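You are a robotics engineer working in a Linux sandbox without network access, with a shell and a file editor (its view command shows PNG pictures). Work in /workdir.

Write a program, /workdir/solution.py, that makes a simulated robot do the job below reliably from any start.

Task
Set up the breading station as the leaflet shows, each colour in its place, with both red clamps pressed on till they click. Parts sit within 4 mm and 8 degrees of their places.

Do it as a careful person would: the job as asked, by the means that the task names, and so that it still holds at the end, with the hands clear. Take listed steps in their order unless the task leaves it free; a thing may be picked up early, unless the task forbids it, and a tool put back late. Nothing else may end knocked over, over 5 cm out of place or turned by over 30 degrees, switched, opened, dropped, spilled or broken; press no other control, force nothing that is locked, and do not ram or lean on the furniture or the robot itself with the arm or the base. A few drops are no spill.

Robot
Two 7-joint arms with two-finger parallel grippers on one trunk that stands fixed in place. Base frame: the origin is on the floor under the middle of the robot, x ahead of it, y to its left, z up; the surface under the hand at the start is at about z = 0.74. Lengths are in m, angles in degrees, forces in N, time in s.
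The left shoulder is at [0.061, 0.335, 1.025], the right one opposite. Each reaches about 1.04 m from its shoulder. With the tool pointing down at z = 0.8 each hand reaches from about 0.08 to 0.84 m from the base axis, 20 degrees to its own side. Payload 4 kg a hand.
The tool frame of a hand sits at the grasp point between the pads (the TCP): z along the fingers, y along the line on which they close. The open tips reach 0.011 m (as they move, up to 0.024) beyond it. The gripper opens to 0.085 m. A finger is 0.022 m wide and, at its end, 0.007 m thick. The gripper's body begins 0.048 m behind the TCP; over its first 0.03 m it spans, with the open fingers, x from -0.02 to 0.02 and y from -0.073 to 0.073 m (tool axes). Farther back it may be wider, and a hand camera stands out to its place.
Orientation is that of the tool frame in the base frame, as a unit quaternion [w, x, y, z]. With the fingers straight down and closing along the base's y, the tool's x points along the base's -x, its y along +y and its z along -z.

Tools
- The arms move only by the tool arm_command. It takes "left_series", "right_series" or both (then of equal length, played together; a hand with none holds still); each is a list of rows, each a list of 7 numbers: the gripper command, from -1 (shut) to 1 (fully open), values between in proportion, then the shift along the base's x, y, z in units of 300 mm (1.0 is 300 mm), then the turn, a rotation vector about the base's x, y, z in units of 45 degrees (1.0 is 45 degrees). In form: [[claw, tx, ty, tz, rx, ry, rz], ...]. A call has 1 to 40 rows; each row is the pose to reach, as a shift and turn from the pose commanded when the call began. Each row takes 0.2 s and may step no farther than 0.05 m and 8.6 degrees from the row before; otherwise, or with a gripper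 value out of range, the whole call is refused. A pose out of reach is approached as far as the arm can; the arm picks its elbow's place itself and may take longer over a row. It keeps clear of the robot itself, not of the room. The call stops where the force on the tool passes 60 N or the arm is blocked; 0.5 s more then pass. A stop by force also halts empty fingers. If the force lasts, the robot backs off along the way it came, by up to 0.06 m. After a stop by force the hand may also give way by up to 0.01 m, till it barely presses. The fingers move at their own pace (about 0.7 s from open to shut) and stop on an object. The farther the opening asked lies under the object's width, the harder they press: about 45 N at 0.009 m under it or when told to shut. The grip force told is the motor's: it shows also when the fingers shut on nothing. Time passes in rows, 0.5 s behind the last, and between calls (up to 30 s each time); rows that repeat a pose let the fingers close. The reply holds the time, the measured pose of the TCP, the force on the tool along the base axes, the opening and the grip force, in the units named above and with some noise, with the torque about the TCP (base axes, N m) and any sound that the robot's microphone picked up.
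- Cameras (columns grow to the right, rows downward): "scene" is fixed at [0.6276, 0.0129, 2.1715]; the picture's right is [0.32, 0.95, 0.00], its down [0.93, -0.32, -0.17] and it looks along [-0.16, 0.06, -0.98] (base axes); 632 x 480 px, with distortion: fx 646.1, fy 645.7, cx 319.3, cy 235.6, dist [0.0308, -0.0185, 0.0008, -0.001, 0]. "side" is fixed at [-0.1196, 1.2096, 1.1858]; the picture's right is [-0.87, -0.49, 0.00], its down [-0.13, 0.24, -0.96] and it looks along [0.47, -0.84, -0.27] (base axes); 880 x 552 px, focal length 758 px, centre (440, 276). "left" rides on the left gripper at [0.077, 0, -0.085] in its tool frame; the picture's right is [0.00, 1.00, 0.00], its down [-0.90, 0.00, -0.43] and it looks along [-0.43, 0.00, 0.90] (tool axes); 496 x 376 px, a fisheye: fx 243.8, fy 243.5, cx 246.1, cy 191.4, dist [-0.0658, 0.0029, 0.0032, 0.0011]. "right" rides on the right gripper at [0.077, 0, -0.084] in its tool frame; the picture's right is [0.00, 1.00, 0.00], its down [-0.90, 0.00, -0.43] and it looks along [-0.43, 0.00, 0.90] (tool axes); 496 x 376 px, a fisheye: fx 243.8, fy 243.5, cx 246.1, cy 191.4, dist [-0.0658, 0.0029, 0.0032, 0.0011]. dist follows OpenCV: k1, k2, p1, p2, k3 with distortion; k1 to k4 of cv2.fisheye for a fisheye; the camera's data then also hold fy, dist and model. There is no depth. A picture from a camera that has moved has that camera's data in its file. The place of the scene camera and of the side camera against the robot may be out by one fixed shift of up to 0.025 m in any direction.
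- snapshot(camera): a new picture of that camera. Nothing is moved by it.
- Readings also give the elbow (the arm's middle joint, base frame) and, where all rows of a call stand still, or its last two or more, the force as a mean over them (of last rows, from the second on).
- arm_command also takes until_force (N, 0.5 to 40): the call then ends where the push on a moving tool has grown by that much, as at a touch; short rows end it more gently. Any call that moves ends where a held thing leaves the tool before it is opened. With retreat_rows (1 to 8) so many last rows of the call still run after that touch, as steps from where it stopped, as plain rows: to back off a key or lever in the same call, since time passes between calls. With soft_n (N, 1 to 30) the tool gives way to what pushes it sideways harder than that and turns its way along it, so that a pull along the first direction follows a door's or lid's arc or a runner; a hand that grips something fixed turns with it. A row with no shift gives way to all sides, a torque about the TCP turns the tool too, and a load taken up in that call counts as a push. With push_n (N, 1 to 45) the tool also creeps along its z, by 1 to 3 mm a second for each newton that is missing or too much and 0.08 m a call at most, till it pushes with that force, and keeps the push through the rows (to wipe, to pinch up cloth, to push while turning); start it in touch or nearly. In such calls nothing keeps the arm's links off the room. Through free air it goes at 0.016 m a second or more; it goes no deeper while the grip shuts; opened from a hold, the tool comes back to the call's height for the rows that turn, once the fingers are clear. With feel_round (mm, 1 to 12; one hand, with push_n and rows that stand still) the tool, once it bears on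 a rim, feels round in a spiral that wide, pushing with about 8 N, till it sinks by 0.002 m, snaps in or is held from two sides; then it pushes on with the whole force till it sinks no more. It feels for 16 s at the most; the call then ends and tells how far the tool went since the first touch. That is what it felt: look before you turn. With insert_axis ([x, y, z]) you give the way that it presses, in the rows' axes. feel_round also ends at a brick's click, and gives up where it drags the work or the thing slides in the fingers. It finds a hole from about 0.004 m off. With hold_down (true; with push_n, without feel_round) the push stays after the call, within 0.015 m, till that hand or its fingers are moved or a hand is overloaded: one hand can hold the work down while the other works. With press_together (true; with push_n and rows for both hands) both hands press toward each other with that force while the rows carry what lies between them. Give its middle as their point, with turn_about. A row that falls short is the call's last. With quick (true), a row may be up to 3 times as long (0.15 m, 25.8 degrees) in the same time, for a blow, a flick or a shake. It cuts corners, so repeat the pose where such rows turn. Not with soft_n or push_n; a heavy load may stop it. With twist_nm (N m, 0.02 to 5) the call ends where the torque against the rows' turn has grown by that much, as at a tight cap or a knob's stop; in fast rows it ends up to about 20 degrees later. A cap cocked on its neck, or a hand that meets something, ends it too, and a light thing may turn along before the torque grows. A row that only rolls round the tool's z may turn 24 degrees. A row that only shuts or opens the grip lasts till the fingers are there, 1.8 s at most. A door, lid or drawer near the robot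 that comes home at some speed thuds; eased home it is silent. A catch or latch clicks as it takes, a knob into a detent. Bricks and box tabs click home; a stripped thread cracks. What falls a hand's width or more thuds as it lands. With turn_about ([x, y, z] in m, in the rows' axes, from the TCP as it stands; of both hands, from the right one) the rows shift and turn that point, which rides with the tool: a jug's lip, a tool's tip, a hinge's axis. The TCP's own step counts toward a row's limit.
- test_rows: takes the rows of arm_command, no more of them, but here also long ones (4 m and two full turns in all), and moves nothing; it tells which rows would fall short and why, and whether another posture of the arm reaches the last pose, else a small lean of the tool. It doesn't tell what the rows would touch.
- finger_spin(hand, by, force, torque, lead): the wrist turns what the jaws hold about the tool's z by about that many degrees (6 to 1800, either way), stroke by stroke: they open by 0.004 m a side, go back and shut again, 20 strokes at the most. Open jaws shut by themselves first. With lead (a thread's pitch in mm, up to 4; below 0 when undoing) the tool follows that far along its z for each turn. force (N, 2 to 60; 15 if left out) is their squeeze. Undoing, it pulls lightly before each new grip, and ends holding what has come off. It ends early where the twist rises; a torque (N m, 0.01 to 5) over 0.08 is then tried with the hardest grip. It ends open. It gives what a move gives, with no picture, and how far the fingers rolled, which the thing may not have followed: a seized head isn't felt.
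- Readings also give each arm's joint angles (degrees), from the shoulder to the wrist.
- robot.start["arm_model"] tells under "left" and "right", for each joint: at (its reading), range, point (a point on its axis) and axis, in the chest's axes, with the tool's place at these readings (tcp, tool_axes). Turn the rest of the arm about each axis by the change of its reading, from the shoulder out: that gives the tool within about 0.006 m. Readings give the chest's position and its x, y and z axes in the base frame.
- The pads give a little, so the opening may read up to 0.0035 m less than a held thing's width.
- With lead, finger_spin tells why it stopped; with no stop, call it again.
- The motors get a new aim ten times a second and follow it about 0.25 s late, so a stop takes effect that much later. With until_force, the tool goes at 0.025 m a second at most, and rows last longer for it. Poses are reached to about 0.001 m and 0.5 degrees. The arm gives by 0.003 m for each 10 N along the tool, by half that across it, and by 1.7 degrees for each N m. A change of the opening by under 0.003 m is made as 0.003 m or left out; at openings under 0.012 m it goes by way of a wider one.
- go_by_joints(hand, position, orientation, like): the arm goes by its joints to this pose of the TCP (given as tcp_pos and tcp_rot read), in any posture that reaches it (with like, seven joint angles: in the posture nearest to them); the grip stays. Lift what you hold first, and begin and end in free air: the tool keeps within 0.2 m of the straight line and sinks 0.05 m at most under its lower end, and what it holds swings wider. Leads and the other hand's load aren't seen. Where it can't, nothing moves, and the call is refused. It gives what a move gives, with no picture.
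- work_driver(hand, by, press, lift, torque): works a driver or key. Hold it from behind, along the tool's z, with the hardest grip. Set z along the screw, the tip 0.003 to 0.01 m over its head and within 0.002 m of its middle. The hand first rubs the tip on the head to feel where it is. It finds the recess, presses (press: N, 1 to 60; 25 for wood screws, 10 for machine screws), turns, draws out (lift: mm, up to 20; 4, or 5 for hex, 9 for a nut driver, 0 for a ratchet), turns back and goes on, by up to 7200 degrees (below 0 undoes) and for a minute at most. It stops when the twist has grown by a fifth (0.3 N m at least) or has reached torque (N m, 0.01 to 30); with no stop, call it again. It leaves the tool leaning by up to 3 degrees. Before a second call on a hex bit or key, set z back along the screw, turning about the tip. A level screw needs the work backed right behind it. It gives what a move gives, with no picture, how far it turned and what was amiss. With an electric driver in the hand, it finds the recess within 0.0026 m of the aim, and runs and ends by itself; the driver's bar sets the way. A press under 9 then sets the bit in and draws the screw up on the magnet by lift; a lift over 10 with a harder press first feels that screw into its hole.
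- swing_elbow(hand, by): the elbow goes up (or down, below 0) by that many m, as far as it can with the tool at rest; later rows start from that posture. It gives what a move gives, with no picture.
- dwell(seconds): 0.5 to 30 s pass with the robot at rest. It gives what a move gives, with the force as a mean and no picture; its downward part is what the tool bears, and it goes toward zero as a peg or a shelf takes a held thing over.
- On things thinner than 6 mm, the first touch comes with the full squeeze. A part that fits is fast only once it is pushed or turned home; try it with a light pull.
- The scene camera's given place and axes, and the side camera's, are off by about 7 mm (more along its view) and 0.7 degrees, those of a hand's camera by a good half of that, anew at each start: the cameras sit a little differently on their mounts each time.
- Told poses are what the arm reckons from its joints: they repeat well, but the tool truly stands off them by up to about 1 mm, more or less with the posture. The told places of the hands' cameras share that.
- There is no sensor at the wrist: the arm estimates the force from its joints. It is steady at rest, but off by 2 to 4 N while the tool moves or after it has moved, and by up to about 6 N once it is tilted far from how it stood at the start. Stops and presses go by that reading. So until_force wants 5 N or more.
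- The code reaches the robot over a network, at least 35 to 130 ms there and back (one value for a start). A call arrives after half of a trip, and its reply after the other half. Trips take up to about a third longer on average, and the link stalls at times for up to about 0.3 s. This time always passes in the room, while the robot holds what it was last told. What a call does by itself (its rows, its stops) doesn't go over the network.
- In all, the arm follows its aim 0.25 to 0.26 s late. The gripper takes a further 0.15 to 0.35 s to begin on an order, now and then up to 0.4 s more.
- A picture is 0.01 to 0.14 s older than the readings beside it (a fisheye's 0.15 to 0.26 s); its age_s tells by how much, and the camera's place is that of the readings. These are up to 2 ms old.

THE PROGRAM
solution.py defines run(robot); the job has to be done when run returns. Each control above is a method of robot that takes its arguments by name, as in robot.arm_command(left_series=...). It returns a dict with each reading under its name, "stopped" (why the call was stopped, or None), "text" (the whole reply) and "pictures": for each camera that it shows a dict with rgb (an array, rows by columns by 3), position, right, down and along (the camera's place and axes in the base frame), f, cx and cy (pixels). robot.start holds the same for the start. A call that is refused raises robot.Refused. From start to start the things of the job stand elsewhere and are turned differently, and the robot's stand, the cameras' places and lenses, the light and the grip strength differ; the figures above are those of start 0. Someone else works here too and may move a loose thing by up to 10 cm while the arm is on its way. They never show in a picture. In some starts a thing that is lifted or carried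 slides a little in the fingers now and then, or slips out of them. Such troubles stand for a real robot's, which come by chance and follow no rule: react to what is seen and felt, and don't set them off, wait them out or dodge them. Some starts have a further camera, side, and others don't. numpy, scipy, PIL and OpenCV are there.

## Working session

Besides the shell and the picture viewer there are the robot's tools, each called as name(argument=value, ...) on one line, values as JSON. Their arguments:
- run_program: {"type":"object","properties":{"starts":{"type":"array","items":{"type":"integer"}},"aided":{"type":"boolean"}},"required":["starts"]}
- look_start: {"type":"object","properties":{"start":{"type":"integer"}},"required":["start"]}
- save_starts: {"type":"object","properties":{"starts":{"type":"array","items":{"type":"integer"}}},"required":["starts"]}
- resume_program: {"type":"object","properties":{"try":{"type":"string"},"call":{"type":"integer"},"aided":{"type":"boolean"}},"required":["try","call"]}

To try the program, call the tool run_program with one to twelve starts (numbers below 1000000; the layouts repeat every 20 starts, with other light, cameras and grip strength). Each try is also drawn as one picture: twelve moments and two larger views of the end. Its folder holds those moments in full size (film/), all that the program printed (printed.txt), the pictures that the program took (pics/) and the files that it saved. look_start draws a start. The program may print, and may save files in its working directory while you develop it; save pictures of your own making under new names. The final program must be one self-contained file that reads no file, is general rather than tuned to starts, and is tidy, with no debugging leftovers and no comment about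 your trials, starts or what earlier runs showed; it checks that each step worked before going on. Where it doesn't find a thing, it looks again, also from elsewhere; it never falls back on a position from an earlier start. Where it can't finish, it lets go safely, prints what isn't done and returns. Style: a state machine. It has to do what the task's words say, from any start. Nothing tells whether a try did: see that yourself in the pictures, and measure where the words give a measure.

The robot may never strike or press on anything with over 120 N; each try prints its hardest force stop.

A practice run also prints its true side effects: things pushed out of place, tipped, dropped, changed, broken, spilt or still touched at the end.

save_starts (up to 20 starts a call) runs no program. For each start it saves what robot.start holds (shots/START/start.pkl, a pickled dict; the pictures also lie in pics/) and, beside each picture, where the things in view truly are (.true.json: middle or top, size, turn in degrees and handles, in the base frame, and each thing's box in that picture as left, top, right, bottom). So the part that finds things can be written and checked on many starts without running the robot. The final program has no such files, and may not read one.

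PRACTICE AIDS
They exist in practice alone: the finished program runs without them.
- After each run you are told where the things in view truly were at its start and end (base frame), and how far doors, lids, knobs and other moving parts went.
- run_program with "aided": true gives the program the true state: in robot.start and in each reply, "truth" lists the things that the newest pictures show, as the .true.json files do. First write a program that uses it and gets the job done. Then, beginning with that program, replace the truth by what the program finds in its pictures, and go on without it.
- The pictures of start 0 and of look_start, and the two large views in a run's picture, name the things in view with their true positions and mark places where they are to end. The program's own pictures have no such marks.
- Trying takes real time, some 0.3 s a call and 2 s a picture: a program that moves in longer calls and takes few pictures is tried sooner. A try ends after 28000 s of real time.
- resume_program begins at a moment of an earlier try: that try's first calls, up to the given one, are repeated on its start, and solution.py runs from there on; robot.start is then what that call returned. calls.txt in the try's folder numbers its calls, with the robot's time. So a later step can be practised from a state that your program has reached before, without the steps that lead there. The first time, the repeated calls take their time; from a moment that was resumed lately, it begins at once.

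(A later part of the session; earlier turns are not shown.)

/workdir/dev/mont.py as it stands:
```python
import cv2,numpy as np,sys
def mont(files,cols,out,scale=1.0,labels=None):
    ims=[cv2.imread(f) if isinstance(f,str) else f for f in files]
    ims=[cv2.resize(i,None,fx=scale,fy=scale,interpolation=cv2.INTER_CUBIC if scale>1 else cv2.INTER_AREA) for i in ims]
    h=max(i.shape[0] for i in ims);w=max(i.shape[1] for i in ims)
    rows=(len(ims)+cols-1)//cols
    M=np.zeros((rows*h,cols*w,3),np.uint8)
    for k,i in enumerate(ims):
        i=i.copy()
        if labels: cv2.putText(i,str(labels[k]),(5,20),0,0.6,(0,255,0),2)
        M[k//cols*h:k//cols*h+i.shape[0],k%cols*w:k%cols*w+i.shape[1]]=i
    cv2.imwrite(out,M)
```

View /workdir/view/a.png

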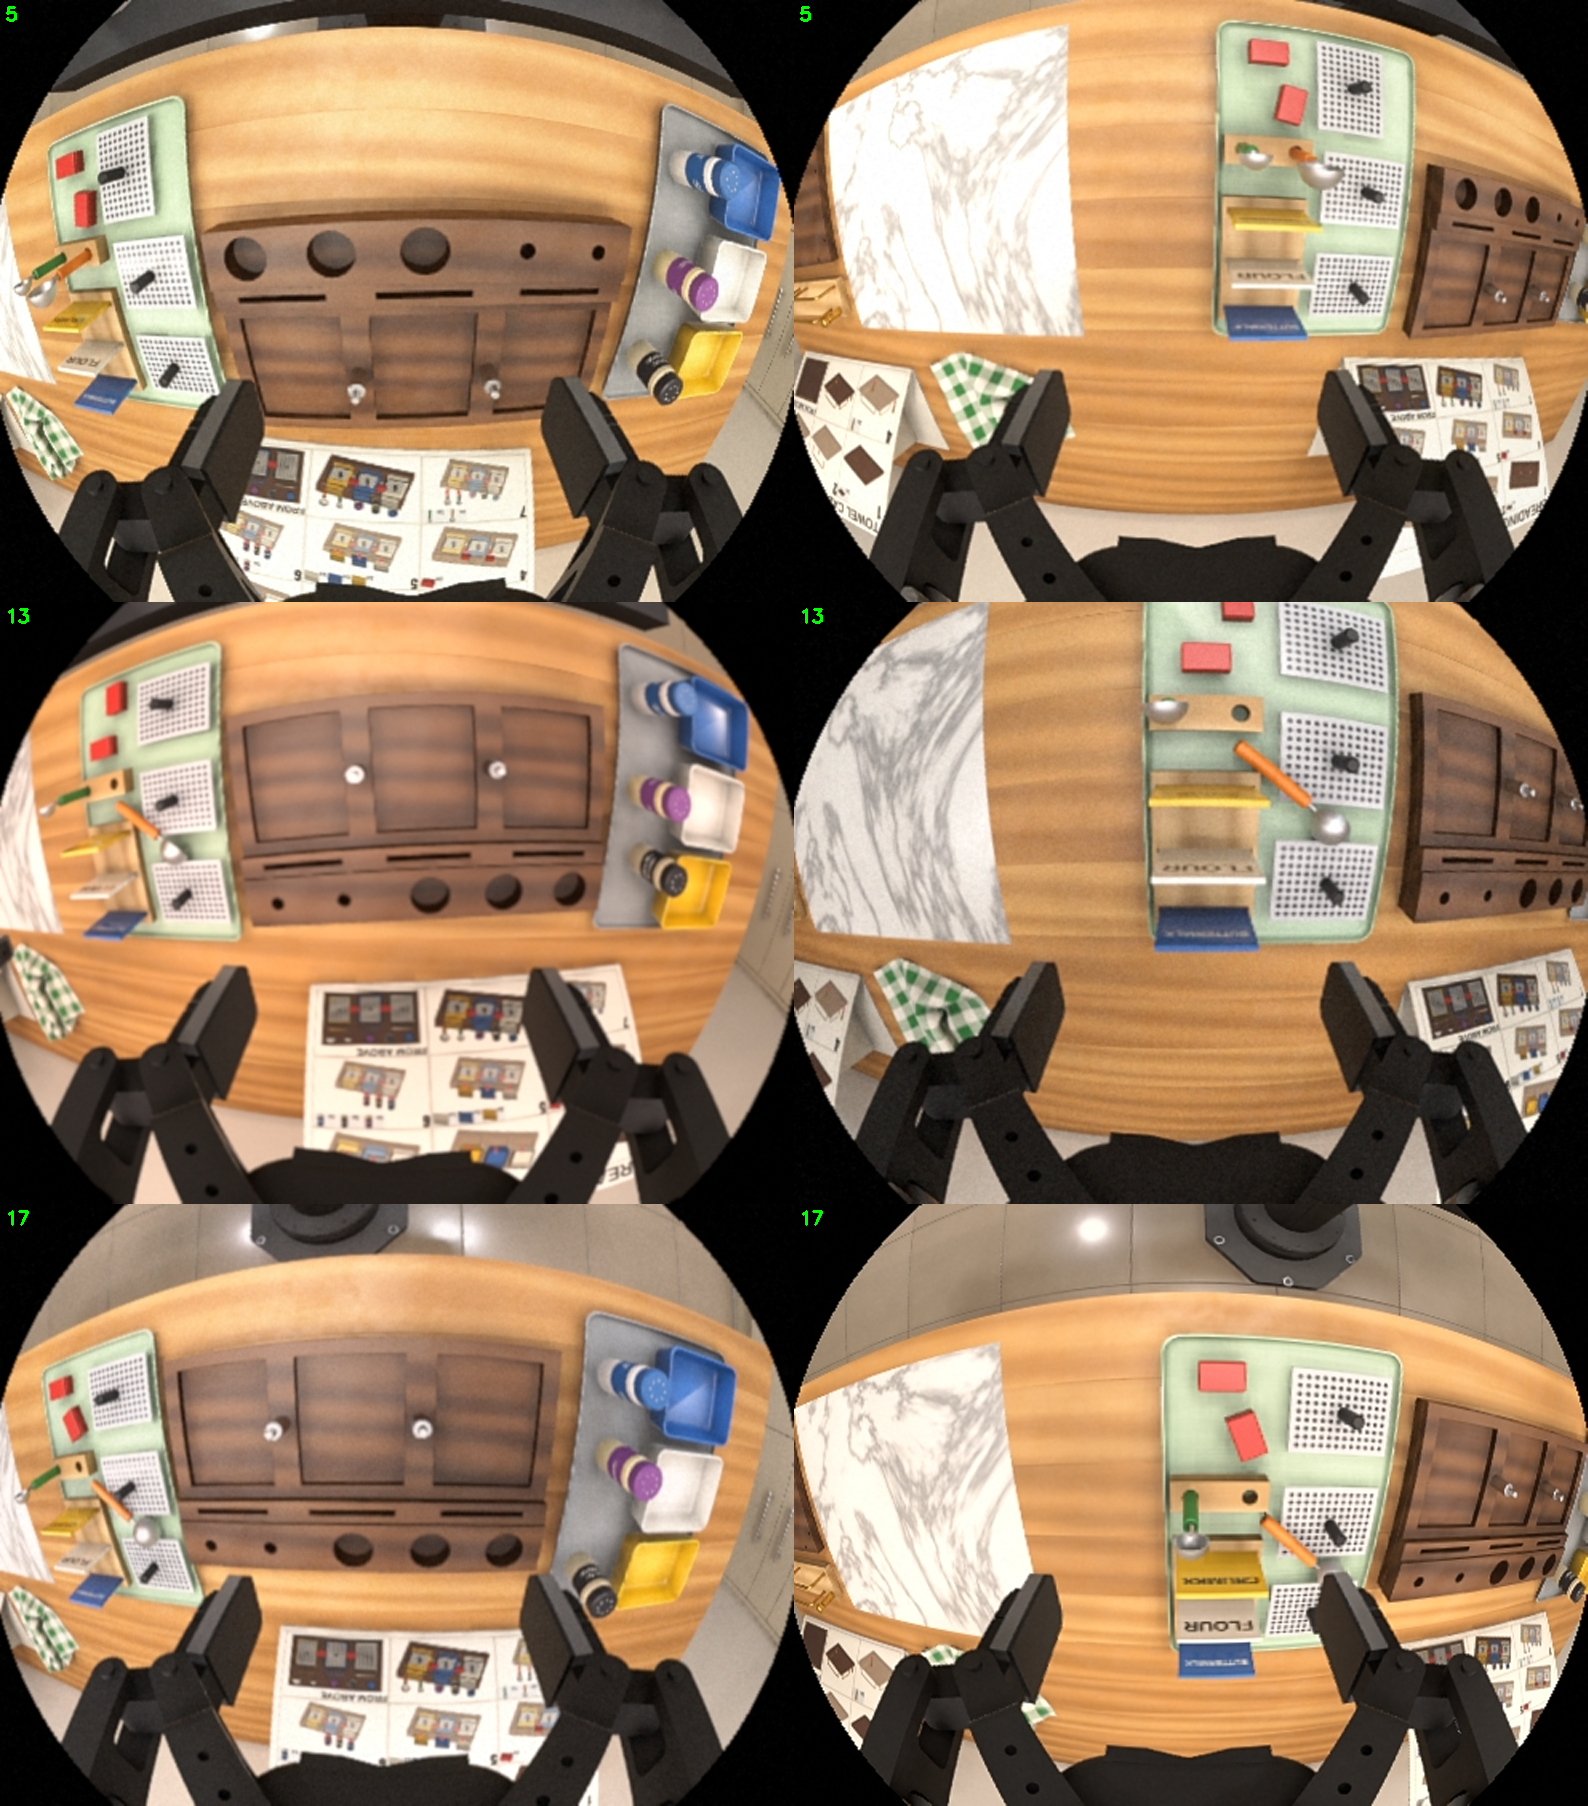

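View /workdir/runs/002_start5/pics/000_side.png

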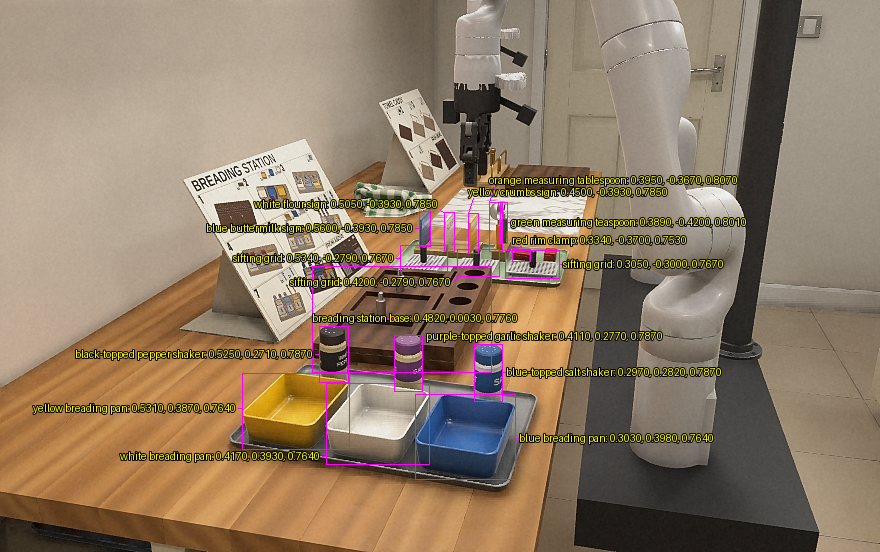

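```bash
cd /workdir; ls -R runs; cd dev; python3 -c "
from mont import *
mont([f'../shots/{i}/pics/000_side.png' for i in (13,17,6,9)],2,f'../view/a.png',1.1,[13,17,6,9])
"
```

```text
runs:
002_start5

runs/002_start5:
pics

runs/002_start5/pics:
000_left.json
000_left.png
000_right.json
000_right.png
000_scene.json
000_scene.png
000_side.json
000_side.png
```

View /workdir/view/a.png

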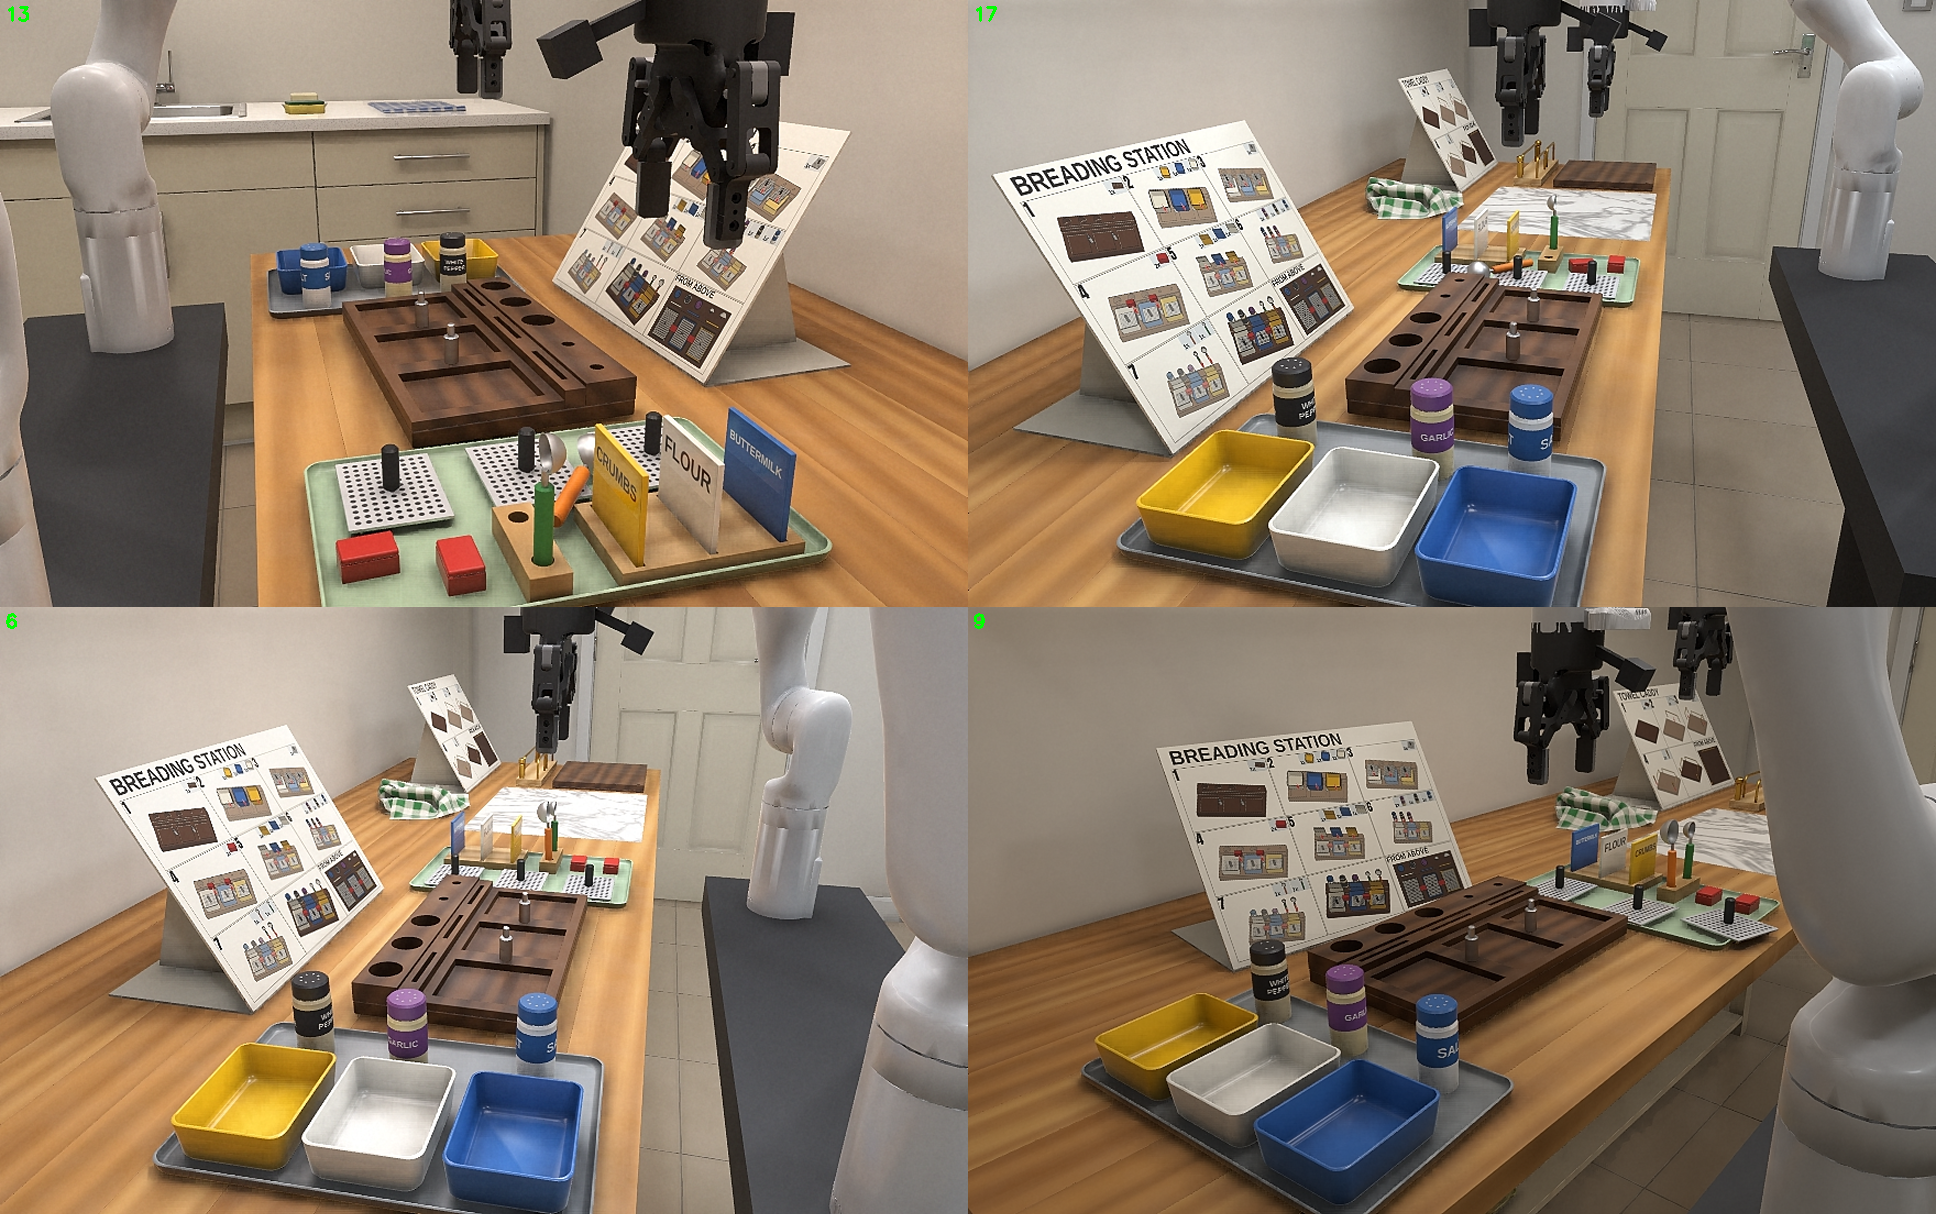

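```bash
cd /workdir; cat > dev/lib0.py <<'E'
import time, pickle
import numpy as np, cv2
from scipy.spatial.transform import Rotation as Rot
DOWN = np.array([[-1.,0,0],[0,1,0],[0,0,-1]])
def rz(d): return Rot.from_euler('z',d,degrees=True).as_matrix()
def ry(d): return Rot.from_euler('y',d,degrees=True).as_matrix()
def rx(d): return Rot.from_euler('x',d,degrees=True).as_matrix()
def down(yaw=0,pitch=0,roll=0): return rz(yaw)@ry(pitch)@rx(roll)@DOWN
def qmat(q): return Rot.from_quat([q[1],q[2],q[3],q[0]]).as_matrix()
class Arm:
    def __init__(s,robot,name):
        s.r=robot;s.n=name;s.g=1.0;s.take(robot.start);s.shots=[]
    def take(s,d):
        s.d=d;s.p=np.array(d[s.n+'_tcp_pos']);s.R=qmat(d[s.n+'_tcp_rot'])
    def move(s,p=None,R=None,g=None,step=0.045,hold=1,**k):
        p=s.p if p is None else np.array(p,float);R=s.R if R is None else R
        if g is not None:s.g=g
        dp=p-s.p;dr=Rot.from_matrix(R@s.R.T).as_rotvec(degrees=True)
        n=int(max(1,np.ceil(np.linalg.norm(dp)/step),np.ceil(np.linalg.norm(dr)/8)))
        rows=[[s.g,*(dp*i/n/.3),*(dr*i/n/45)] for i in list(range(1,n+1))+[n]*hold]
        t=time.time()
        d=s.r.arm_command(**{s.n+'_series':[[float(x) for x in r] for r in rows]},**k)
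        s.take(d)
        print(s.n,'move',p.round(4),'->',s.p,'rerr %.2f'%np.degrees(Rot.from_matrix(R@s.R.T).magnitude()),d['stopped'],'t',d['t'],'real %.1f'%(time.time()-t),list(d.get('pictures',{})),d[s.n+'_joint angles'],d[s.n+'_contact_force'],d[s.n+'_gripper_width'])
        return d
    def shot(s,tag=''):
        t=time.time()
        d=s.r.snapshot(camera=s.n)
        print('shot',tag,'real %.1f'%(time.time()-t),list(d))
        pic=dict(d['pictures'][s.n]);pic.update(tag=tag,hand=s.n,p=s.p,R=s.R,truth=d.get('truth'),width=s.d[s.n+'_gripper_width'])
        s.shots.append(pic);return pic
E
cat dev/lib0.py > solution.py; cat >> solution.py <<'E'
def run(robot):
    L=Arm(robot,'left');Rr=Arm(robot,'right')
    print(robot.start.get('truth'))
    d=L.move([0.50,0.10,0.98],down(0));print(d['text']);print({k:v for k,v in d.items() if k not in('pictures','text')})
    L.shot('base')
    for y in (0.2,0.1,0.0):
        L.move([0.62,y,0.93],down(0,-35));L.shot('leaf')
    L.move([0.50,0.10,0.98],down(0))
    pickle.dump(L.shots,open('shots.pkl','wb'))
E
```

```text
(no output)
```

run_program(starts=[0], aided=true)

```text
start 0: the program ran to its end; ended at 8 s after 9 calls; force stops 0; side effects: none; picture: runs/003_start0/film.png
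truly, at the start (base frame, m): breading station base middle [0.45, 0.104, 0.776], turned -91.0 degrees; white breading pan middle [0.456, 0.495, 0.764], turned 0.0 degrees; sifting grid middle [0.584, -0.179, 0.767], turned 0.0 degrees; white flour sign middle [0.555, -0.293, 0.785], turned -90.0 degrees; blue breading pan middle [0.342, 0.494, 0.764], turned 0.0 degrees; sifting grid middle [0.47, -0.179, 0.767], turned 0.0 degrees; blue buttermilk sign middle [0.61, -0.293, 0.785], turned -90.0 degrees; yellow breading pan middle [0.57, 0.495, 0.764], turned 0.0 degrees; sifting grid middle [0.299, -0.167, 0.769], turned 4.0 degrees; yellow crumbs sign middle [0.5, -0.293, 0.785], turned -90.0 degrees; blue-topped salt shaker middle [0.36, 0.384, 0.787], turned 30.0 degrees; black-topped pepper shaker middle [0.57, 0.379, 0.787], turned -90.0 degrees; purple-topped garlic shaker middle [0.456, 0.379, 0.787], turned -90.0 degrees; green measuring teaspoon middle [0.439, -0.32, 0.801], turned -90.0 degrees; orange measuring tablespoon middle [0.445, -0.266, 0.807], turned -90.0 degrees; red rim clamp middle [0.379, -0.191, 0.753], turned -142.0 degrees
truly, at the end (base frame, m): breading station base middle [0.45, 0.104, 0.776], turned -91.0 degrees; white breading pan middle [0.456, 0.495, 0.764], turned 0.0 degrees; sifting grid middle [0.584, -0.179, 0.767], turned 0.0 degrees; white flour sign middle [0.555, -0.293, 0.785], turned -90.0 degrees; blue breading pan middle [0.342, 0.494, 0.764], turned 0.0 degrees; sifting grid middle [0.47, -0.179, 0.767], turned 0.0 degrees; blue buttermilk sign middle [0.61, -0.293, 0.785], turned -90.0 degrees; yellow breading pan middle [0.57, 0.495, 0.764], turned 0.0 degrees; sifting grid middle [0.299, -0.167, 0.769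], turned 4.0 degrees; yellow crumbs sign middle [0.5, -0.293, 0.785], turned -90.0 degrees; blue-topped salt shaker middle [0.36, 0.384, 0.787], turned 30.0 degrees; black-topped pepper shaker middle [0.57, 0.379, 0.787], turned -90.0 degrees; purple-topped garlic shaker middle [0.456, 0.379, 0.787], turned -90.0 degrees; green measuring teaspoon middle [0.439, -0.32, 0.801], turned -90.0 degrees; orange measuring tablespoon middle [0.445, -0.266, 0.807], turned -90.0 degrees; red rim clamp middle [0.379, -0.191, 0.753], turned -142.0 degrees
 0.104, 0.046], 'yaw': 0.0, 'tilt': 0, 'foot_top_z': [0.744, 0.79]}, {'name': 'blue buttermilk sign', 'centre': [0.61, -0.293, 0.785], 'size': [0.08, 0.005, 0.082], 'yaw': -90.0, 'tilt': 0, 'foot_top_z': [0.744, 0.826]}, {'name': 'yellow breading pan', 'centre': [0.57, 0.495, 0.764], 'size': [0.1, 0.125, 0.04], 'yaw': 0.0, 'tilt': 0, 'foot_top_z': [0.744, 0.784]}, {'name': 'sifting grid', 'centre': [0.299, -0.167, 0.769], 'size': [0.08, 0.104, 0.046], 'yaw': 4.0, 'tilt': 0, 'foot_top_z': [0.746, 0.792]}, {'name': 'yellow crumbs sign', 'centre': [0.5, -0.293, 0.785], 'size': [0.08, 0.005, 0.082], 'yaw': -90.0, 'tilt': 0, 'foot_top_z': [0.744, 0.826]}, {'name': 'blue-topped salt shaker', 'centre': [0.36, 0.384, 0.787], 'size': [0.038, 0.038, 0.086], 'yaw': 30.0, 'tilt': 0, 'foot_top_z': [0.744, 0.83]}, {'name': 'black-topped pepper shaker', 'centre': [0.57, 0.379, 0.787], 'size': [0.038, 0.038, 0.086], 'yaw': -90.0, 'tilt': 0, 'foot_top_z': [0.744, 0.83]}, {'name': 'purple-topped garlic shaker', 'centre': [0.456, 0.379, 0.787], 'size': [0.038, 0.038, 0.086], 'yaw': -90.0, 'tilt': 0, 'foot_top_z': [0.744, 0.83]}, {'name': 'green measuring teaspoon', 'centre': [0.439, -0.32, 0.801], 'size': [0.027, 0.02, 0.114], 'yaw': -90.0, 'tilt': 0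, 'foot_top_z': [0.744, 0.858]}, {'name': 'orange measuring tablespoon', 'centre': [0.445, -0.266, 0.807], 'size': [0.039, 0.026, 0.126], 'yaw': -90.0, 'tilt': 3, 'foot_top_z': [0.743, 0.871]}, {'name': 'red rim clamp', 'centre': [0.379, -0.191, 0.753], 'size': [0.04, 0.026, 0.019], 'yaw': -142.0, 'tilt': 0, 'foot_top_z': [0.744, 0.763]}]}
shot base real 0.9 ['stopped', 'text', 'taken', 'truth', 'pictures']
left move [0.62 0.2  0.93] -> [0.6197 0.2001 0.9296] rerr 0.40 None t 3.3 real 1.6 [] [15.0, 25.6, -4.8, 109.3, 48.7, 16.8, 117.9] [-1.5, 0.1, -1.0] 0.0852
shot leaf real 0.8 ['stopped', 'text', 'taken', 'truth', 'pictures']
left move [0.62 0.1  0.93] -> [0.6204 0.1001 0.9298] rerr 0.36 None t 4.8 real 1.2 [] [29.2, 30.0, -2.3, 100.8, 46.1, 25.6, 110.9] [0.6, 1.1, -1.0] 0.0852
shot leaf real 0.7 ['stopped', 'text', 'taken', 'truth', 'pictures']
left move [0.62 0.   0.93] -> [6.195e-01 5.000e-04 9.304e-01] rerr 0.36 None t 6.4 real 1.3 [] [38.8, 36.2, -3.4, 89.1, 45.5, 35.5, 105.5] [-0.1, 0.8, -2.1] 0.0852
shot leaf real 1.0 ['stopped', 'text', 'taken', 'truth', 'pictures']
left move [0.5  0.1  0.98] -> [0.5004 0.0994 0.9802] rerr 0.26 None t 8.3 real 1.4 [] [12.3, 30.9, -24.9, 80.4, 13.1, 71.5, 141.6] [0.3, -0.3, -1.6] 0.0852
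```

```bash
cd /workdir; ls -R runs/003_start0 | head -50; cut -c1-600 runs/003_start0/printed.txt | sed -n 2,24p; cat runs/003_start0/calls.txt; cd dev; python3 -c "
from mont import *
import glob
f=sorted(glob.glob('../runs/003_start0/pics/*left.png'))[-4:]
mont(f,2,f'../view/a.png',2)
"
```

```text
runs/003_start0:
calls.txt
film
film.png
pics
printed.txt
shots.pkl
solution.py

runs/003_start0/film:
00_0s.png
01_0s.png
02_0s.png
03_6s.png
04_6s.png
05_6s.png
06_6s.png
07_6s.png
08_6s.png
09_8s.png
10_8s.png
11_8s.png

runs/003_start0/pics:
000_left.json
000_left.png
000_right.json
000_right.png
000_scene.json
000_scene.png
000_side.json
000_side.png
002_left.json
002_left.png
004_left.json
004_left.png
006_left.json
006_left.png
009_left.json
009_left.png
left move [0.5  0.1  0.98] -> [0.5    0.0993 0.9799] rerr 0.11 None t 1.4 real 1.4 [] [10.7, 31.5, -27.8, 80.2, 14.8, 72.0, 140.3] [-0.7, 0.5, -0.6] 0.0852
t: 1.4
left_tcp_pos: [0.5, 0.0993, 0.9799]
left_tcp_rot: [-0.001, 0.0, 1.0, 0.0]
left_contact_force: [-0.7, 0.5, -0.6]
left_moment: [-0.26, -0.26, -0.07]
left_gripper_width: 0.0852
left_grasp_force: 0.0
left_joint angles: [10.7, 31.5, -27.8, 80.2, 14.8, 72.0, 140.3]
left_elbow: [0.2741, 0.2959, 1.385]
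right_tcp_pos: [0.4611, -0.2877, 1.0535]
right_tcp_rot: [0.001, 0.0, 1.0, 0.0]
right_contact_force: [0.0, 2.4, -0.3]
right_moment: [-0.39, 0.06, -0.01]
right_gripper_width: 0.0852
right_grasp_force: 0.1
right_joint angles: [-42.5, 35.4, -83.7, 88.2, 35.2, 87.7, 138.7]
right_elbow: [0.2279, -0.499, 1.372]
left joints allow a turn about the tool's z of: [70.0, -360.0]
chest position: [-0.0001, 0.0001, 1.0248]
chest axes: [[1.0, 0.0, 0.0], [0.0, 1.0, 0.0], [0.0, 0.0, 1.0]]
{'stopped': None, 't': 1.4, 'left_tcp_pos': [0.5, 0.0993, 0.9799], 'left_tcp_rot': [-0.001, 0.0, 1.0, 0.0], 'left_contact_force': [-0.7, 0.5, -0.6], 'left_moment': [-0.26, -0.26, -0.07], 'left_gripper_width': 0.0852, 'left_grasp_force': 0.0, 'left_joint angles': [10.7, 31.5, -27.8, 80.2, 14.8, 72.0, 140.3], 'left_elbow': [0.2741, 0.2959, 1.385], 'right_tcp_pos': [0.4611, -0.2877, 1.0535], 'right_tcp_rot': [0.001, 0.0, 1.0, 0.0], 'right_contact_force': [0.0, 2.4, -0.3], 'right_moment': [-0.39, 0.06, -0.01], 'right_gripper_width': 0.0852, 'right_grasp_force': 0.1, 'right_joint angles': [-42.5, 3
shot base real 0.9 ['stopped', 'text', 'taken', 'truth', 'pictures']
1 1.4 s arm_command
2 1.4 s snapshot
3 3.3 s arm_command
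4 3.3 s snapshot
5 4.8 s arm_command
6 4.9 s snapshot
7 6.4 s arm_command
8 6.5 s snapshot
9 8.3 s arm_command
```

View /workdir/view/a.png

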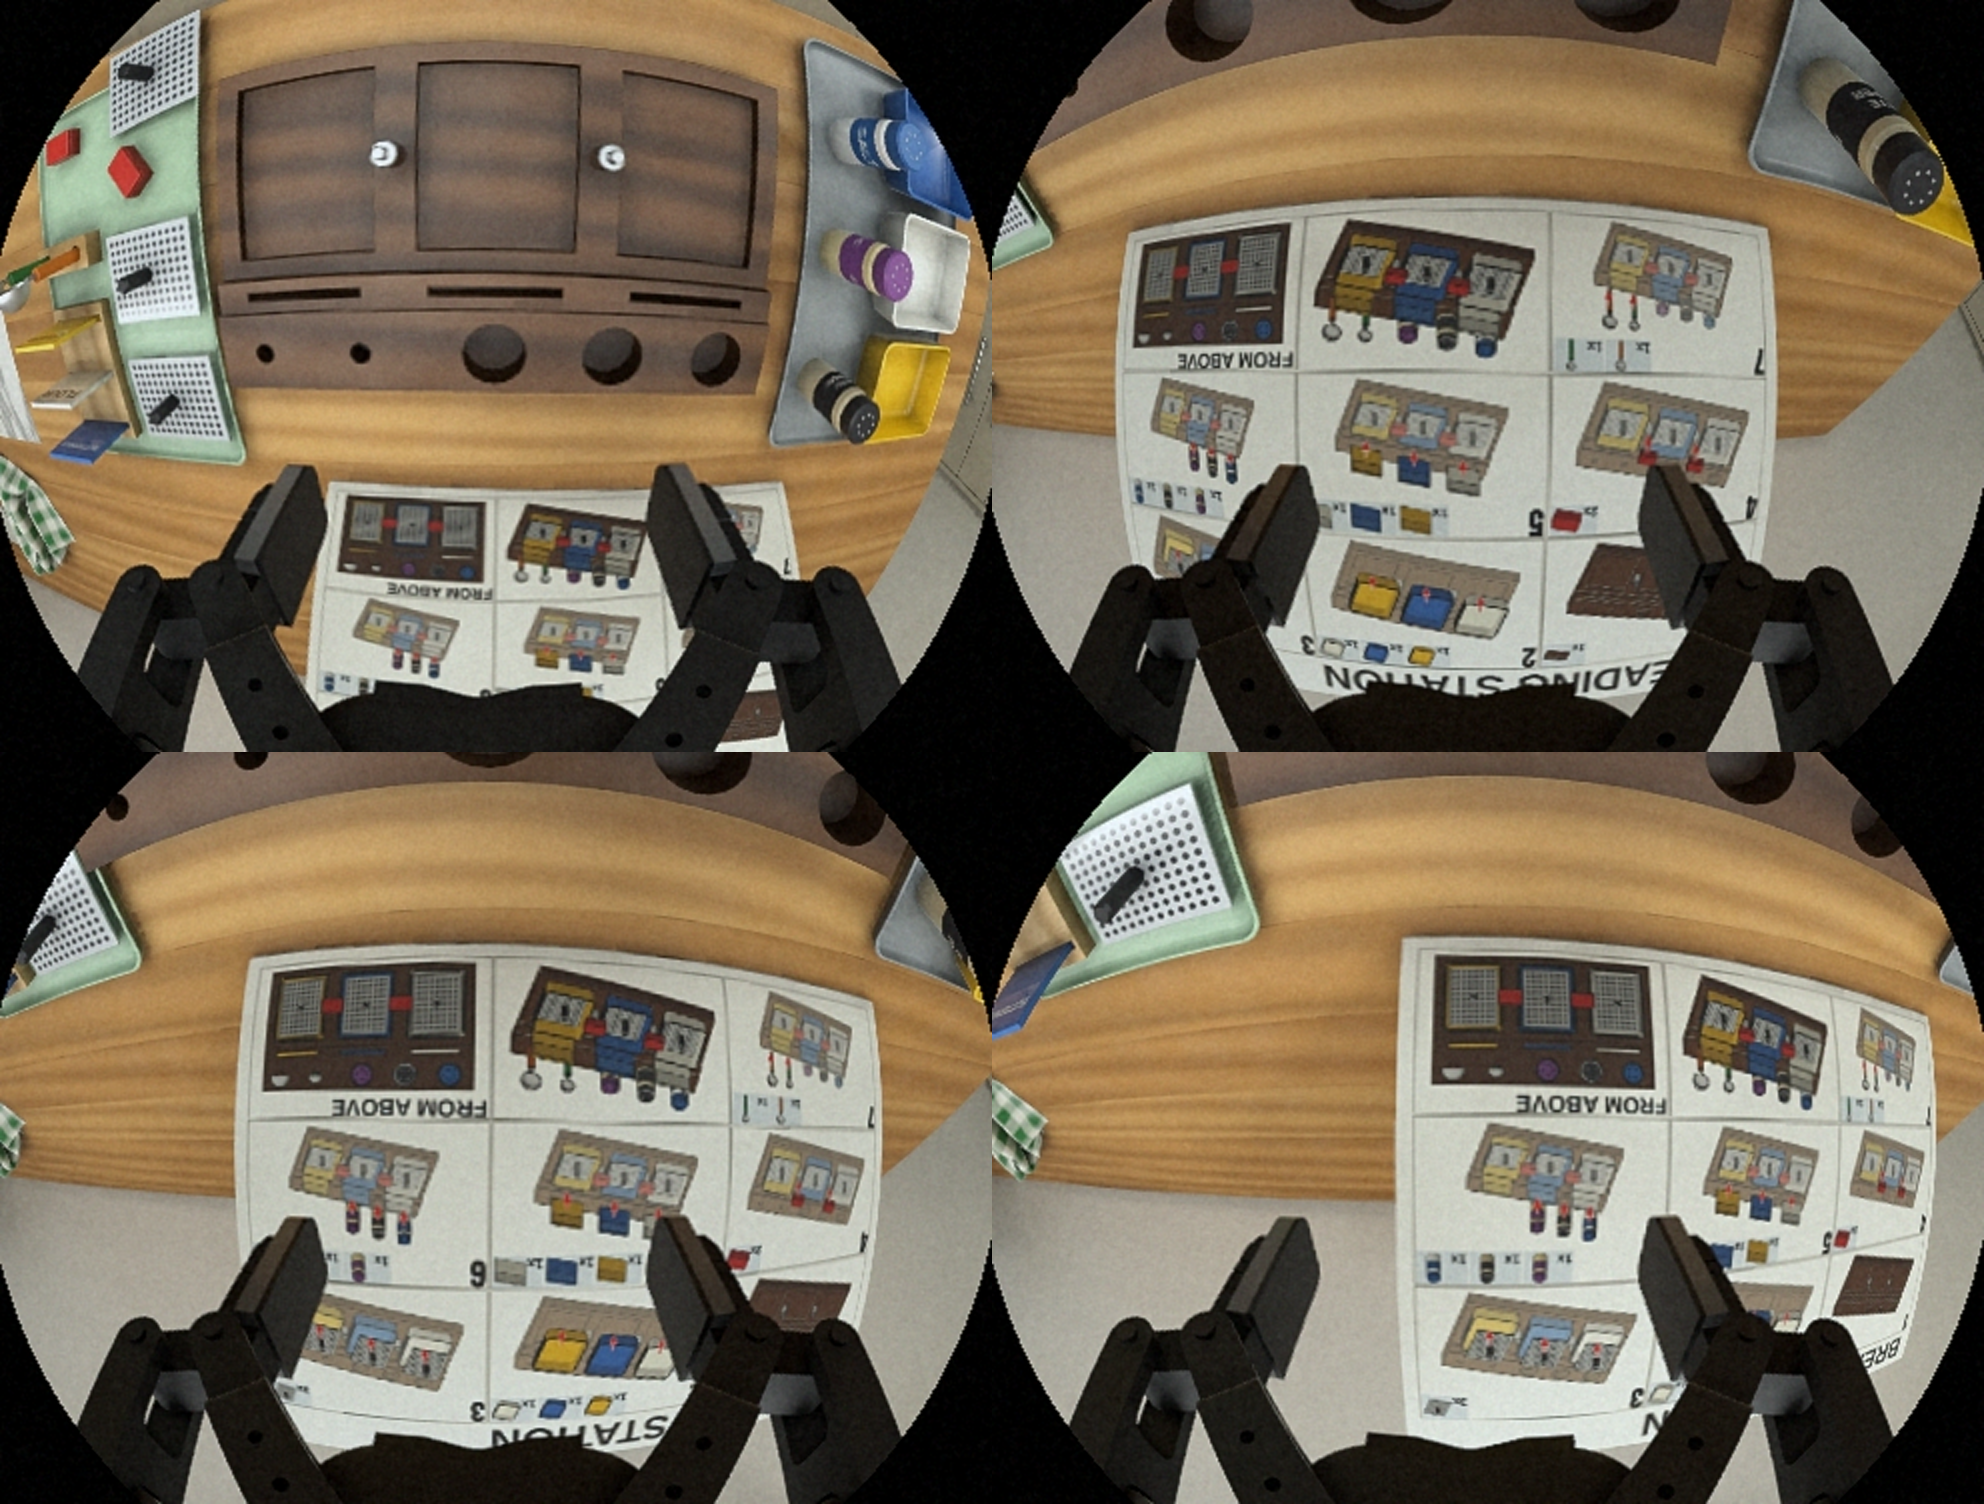

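View /workdir/runs/003_start0/film.png

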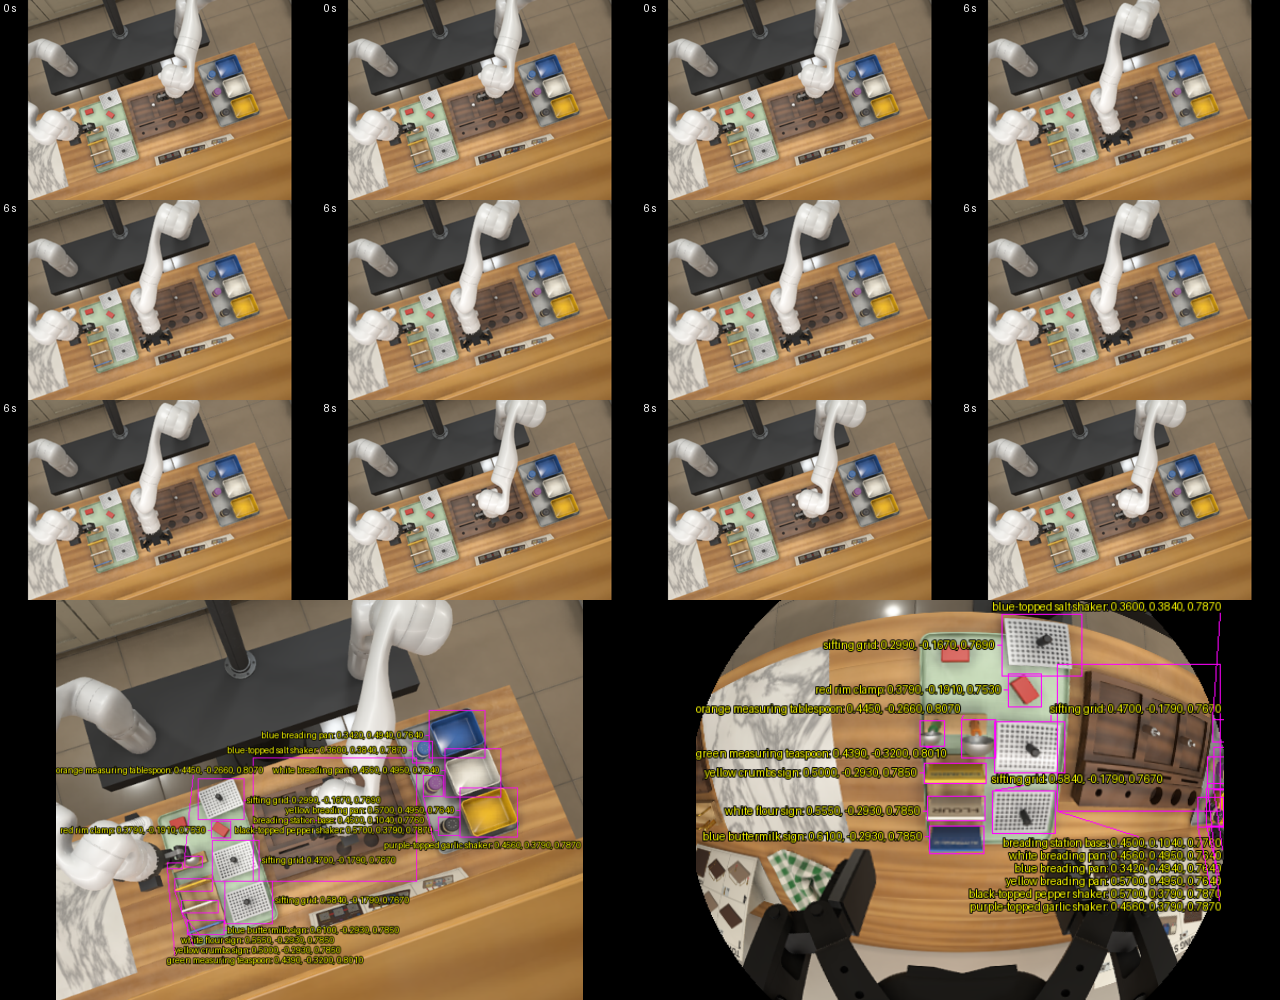

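```bash
cd /workdir; cat dev/lib0.py > solution.py; cat >> solution.py <<'E'
def look(A,target,yaw,pitch,dist,tag):
    R=down(yaw,pitch)
    cam=np.array(target)-R@np.array([-0.43,0,0.903])*dist
    p=cam-R@np.array([0.077,0,-0.085])
    A.move(p,R,hold=2);A.shot(tag)
def run(robot):
    L=Arm(robot,'left');Rr=Arm(robot,'right')
    for y,t in ((0.005,'leafA'),(0.10,'leafB')):
        L.move([0.62,y,0.93],down(0,-15));L.move([0.745,y,0.875],down(0,-15),hold=2);L.shot(t);L.move([0.62,y,0.95],down(0,-15))
    c=[0.45,0.104,0.77]
    for yaw,pitch,dist in ((0,0,.27),(0,25,.24),(45,10,.25),(90,0,.27),(90,25,.24),(135,15,.25),(180,0,.27),(180,25,.24),(225,10,.25),(270,15,.25),(180,-15,.3),(90,-15,.3),(0,-15,.3)):
        look(L,c,yaw,pitch,dist,'base')
    for dy in (-0.12,0,0.12):
        for dx in (-0.04,0.06):
            look(L,[0.45+dx,0.104+dy,0.77],0,20,0.17,'basec')
    L.move([0.45,0.3,1.0],down(0))
    for t in ([0.456,0.495,0.77],[0.57,0.495,0.77],[0.342,0.495,0.77]):
        look(L,t,0,15,0.21,'pan')
    for yaw,pitch in ((0,-15),(90,-15),(90,20),(180,10),(90,0)):
        look(L,[0.456,0.44,0.79],yaw,pitch,0.25,'pan')
    L.move([0.40,0.50,1.05],down(0))
    for t in ([0.33,-0.24,0.76],[0.47,-0.2,0.77],[0.5,-0.29,0.8],[0.6,-0.25,0.78]):
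        look(Rr,t,0,10,0.25,'tray')
    for yaw,pitch,dist in ((-45,0,.27),(-90,0,.27),(-90,25,.24),(-90,-20,.3),(-135,10,.26),(-180,0,.27),(-180,25,.24),(-180,-20,.3),(-270,0,.27),(-180,10,.27),(-90,10,.27),(0,-20,.3)):
        look(Rr,[0.46,-0.25,0.78],yaw,pitch,dist,'tray')
    Rr.move([0.45,-0.1,1.0],down(0))
    for yaw,pitch,dist in ((0,0,.27),(-90,0,.27),(-180,15,.25),(-90,25,.25),(0,25,.25)):
        look(Rr,c,yaw,pitch,dist,'base')
    look(Rr,[0.379,-0.191,0.76],0,10,0.17,'clamp')
    look(Rr,[0.47,-0.179,0.76],0,-10,0.2,'grid')
    Rr.move([0.45,-0.1,1.0],down(0))
    for g in (0.5,0,-0.5,-1):
        Rr.move(g=g,hold=5);Rr.shot('grip')
    pickle.dump(L.shots+Rr.shots,open('shots.pkl','wb'))
E
```

```text
(no output)
```

run_program(starts=[0])

```text
start 0: the program ran to its end; ended at 149 s after 120 calls; force stops 0; side effects: none; picture: runs/004_start0/film.png
truly, at the start (base frame, m): breading station base middle [0.45, 0.104, 0.776], turned -91.0 degrees; white breading pan middle [0.456, 0.495, 0.764], turned 0.0 degrees; sifting grid middle [0.584, -0.179, 0.767], turned 0.0 degrees; white flour sign middle [0.555, -0.293, 0.785], turned -90.0 degrees; blue breading pan middle [0.342, 0.494, 0.764], turned 0.0 degrees; sifting grid middle [0.47, -0.179, 0.767], turned 0.0 degrees; blue buttermilk sign middle [0.61, -0.293, 0.785], turned -90.0 degrees; yellow breading pan middle [0.57, 0.495, 0.764], turned 0.0 degrees; sifting grid middle [0.299, -0.167, 0.769], turned 4.0 degrees; yellow crumbs sign middle [0.5, -0.293, 0.785], turned -90.0 degrees; blue-topped salt shaker middle [0.36, 0.384, 0.787], turned 30.0 degrees; black-topped pepper shaker middle [0.57, 0.379, 0.787], turned -90.0 degrees; purple-topped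 garlic shaker middle [0.456, 0.379, 0.787], turned -90.0 degrees; green measuring teaspoon middle [0.439, -0.32, 0.801], turned -90.0 degrees; orange measuring tablespoon middle [0.445, -0.266, 0.807], turned -90.0 degrees; red rim clamp middle [0.379, -0.191, 0.753], turned -142.0 degrees
truly, at the end (base frame, m): breading station base middle [0.45, 0.104, 0.776], turned -91.0 degrees; white breading pan middle [0.456, 0.495, 0.764], turned 0.0 degrees; sifting grid middle [0.584, -0.179, 0.767], turned 0.0 degrees; white flour sign middle [0.555, -0.293, 0.785], turned -90.0 degrees; blue breading pan middle [0.342, 0.494, 0.764], turned 0.0 degrees; sifting grid middle [0.47, -0.179, 0.767], turned 0.0 degrees; blue buttermilk sign middle [0.61, -0.293, 0.785], turned -90.0 degrees; yellow breading pan middle [0.57, 0.495, 0.764], turned 0.0 degrees; sifting grid middle [0.299, -0.167, 0.769], turned 4.0 degrees; yellow crumbs sign middle [0.5, -0.293, 0.785], turned -90.0 degrees; blue-topped salt shaker middle [0.36, 0.384, 0.787], turned 30.0 degrees; black-topped pepper shaker middle [0.57, 0.379, 0.787], turned -90.0 degrees; purple-topped garlic shaker middle [0.456, 0.379, 0.787], turned -90.0 degrees; green measuring teaspoon middle [0.439, -0.32, 0.801], turned -90.0 degrees; orange measuring tablespoon middle [0.445, -0.266, 0.807], turned -90.0 degrees; red rim clamp middle [0.379, -0.191, 0.753], turned -142.0 degrees
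ot base real 0.8 ['stopped', 'text', 'taken', 'pictures']
right move [0.45   0.1431 0.9288] -> [0.4509 0.1429 0.9294] rerr 0.40 None t 123.0 real 3.3 [] [42.5, 48.9, -19.1, 55.2, 14.6, 78.3, 31.7] [-1.0, 1.3, -0.9] 0.0852
shot base real 0.9 ['stopped', 'text', 'taken', 'pictures']
right move [0.443  0.104  0.9138] -> [0.4424 0.1044 0.9143] rerr 0.24 None t 126.4 real 2.7 [] [59.9, 36.8, 8.6, 81.6, 8.3, 53.2, -57.8] [0.6, 1.8, -1.1] 0.0852
shot base real 0.8 ['stopped', 'text', 'taken', 'pictures']
right move [0.45   0.0722 0.9105] -> [0.4503 0.0719 0.9096] rerr 0.47 None t 129.8 real 3.9 [] [8.9, 39.3, -41.6, 94.3, 9.4, 37.2, 43.7] [0.1, 2.2, 0.0] 0.0852
shot base real 0.9 ['stopped', 'text', 'taken', 'pictures']
right move [0.4818 0.104  0.9105] -> [0.4821 0.1039 0.9104] rerr 0.13 None t 133.3 real 3.5 [] [31.1, 71.8, -52.0, 21.1, 29.2, 110.8, 128.0] [1.5, 2.1, 0.1] 0.0852
shot base real 0.7 ['stopped', 'text', 'taken', 'pictures']
right move [ 0.3947 -0.191   0.8268] -> [ 0.3939 -0.1914  0.827 ] rerr 0.29 None t 136.2 real 3.0 [] [-16.0, 46.1, -56.1, 109.7, 38.5, 57.0, 121.0] [-1.0, 2.4, -0.1] 0.0852
shot clamp real 0.7 ['stopped', 'text', 'taken', 'pictures']
right move [ 0.4445 -0.179   0.8526] -> [ 0.4454 -0.1787  0.8528] rerr 0.35 None t 137.8 real 1.7 [] [-11.9, 35.2, -51.6, 116.8, 51.4, 42.6, 108.3] [-2.1, 1.4, -1.0] 0.0852
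shot grid real 1.0 ['stopped', 'text', 'taken', 'pictures']
right move [ 0.45 -0.1   1.  ] -> [ 0.4494 -0.0998  1.0001] rerr 0.53 None t 139.4 real 1.7 [] [-6.2, 34.3, -61.7, 86.8, 31.0, 77.1, 121.6] [-1.5, 1.2, -0.6] 0.0852
right move [ 0.4494 -0.0998  1.0001] -> [ 0.4494 -0.0999  1.0001] rerr 0.00 None t 141.6 real 2.1 [] [-6.2, 34.3, -61.7, 86.8, 31.0, 77.1, 121.6] [-1.5, 1.1, -0.6] 0.0644
shot grip real 0.7 ['stopped', 'text', 'taken', 'pictures']
right move [ 0.4494 -0.0999  1.0001] -> [ 0.4494 -0.0999  1.    ] rerr 0.00 None t 144.0 real 1.7 [] [-6.2, 34.3, -61.7, 86.8, 31.0, 77.1, 121.6] [-1.6, 1.1, -0.6] 0.0424
shot grip real 0.7 ['stopped', 'text', 'taken', 'pictures']
right move [ 0.4494 -0.0999  1.    ] -> [ 0.4494 -0.0999  1.    ] rerr 0.00 None t 146.2 real 1.6 [] [-6.2, 34.3, -61.7, 86.8, 31.0, 77.1, 121.6] [-1.6, 1.1, -0.6] 0.0212
shot grip real 0.9 ['stopped', 'text', 'taken', 'pictures']
right move [ 0.4494 -0.0999  1.    ] -> [ 0.4494 -0.0998  1.0001] rerr 0.00 None t 148.5 real 1.9 [] [-6.2, 34.3, -61.7, 86.8, 31.0, 77.1, 121.6] [-1.5, 1.1, -0.6] 0.0
shot grip real 0.6 ['stopped', 'text', 'taken', 'pictures']
```

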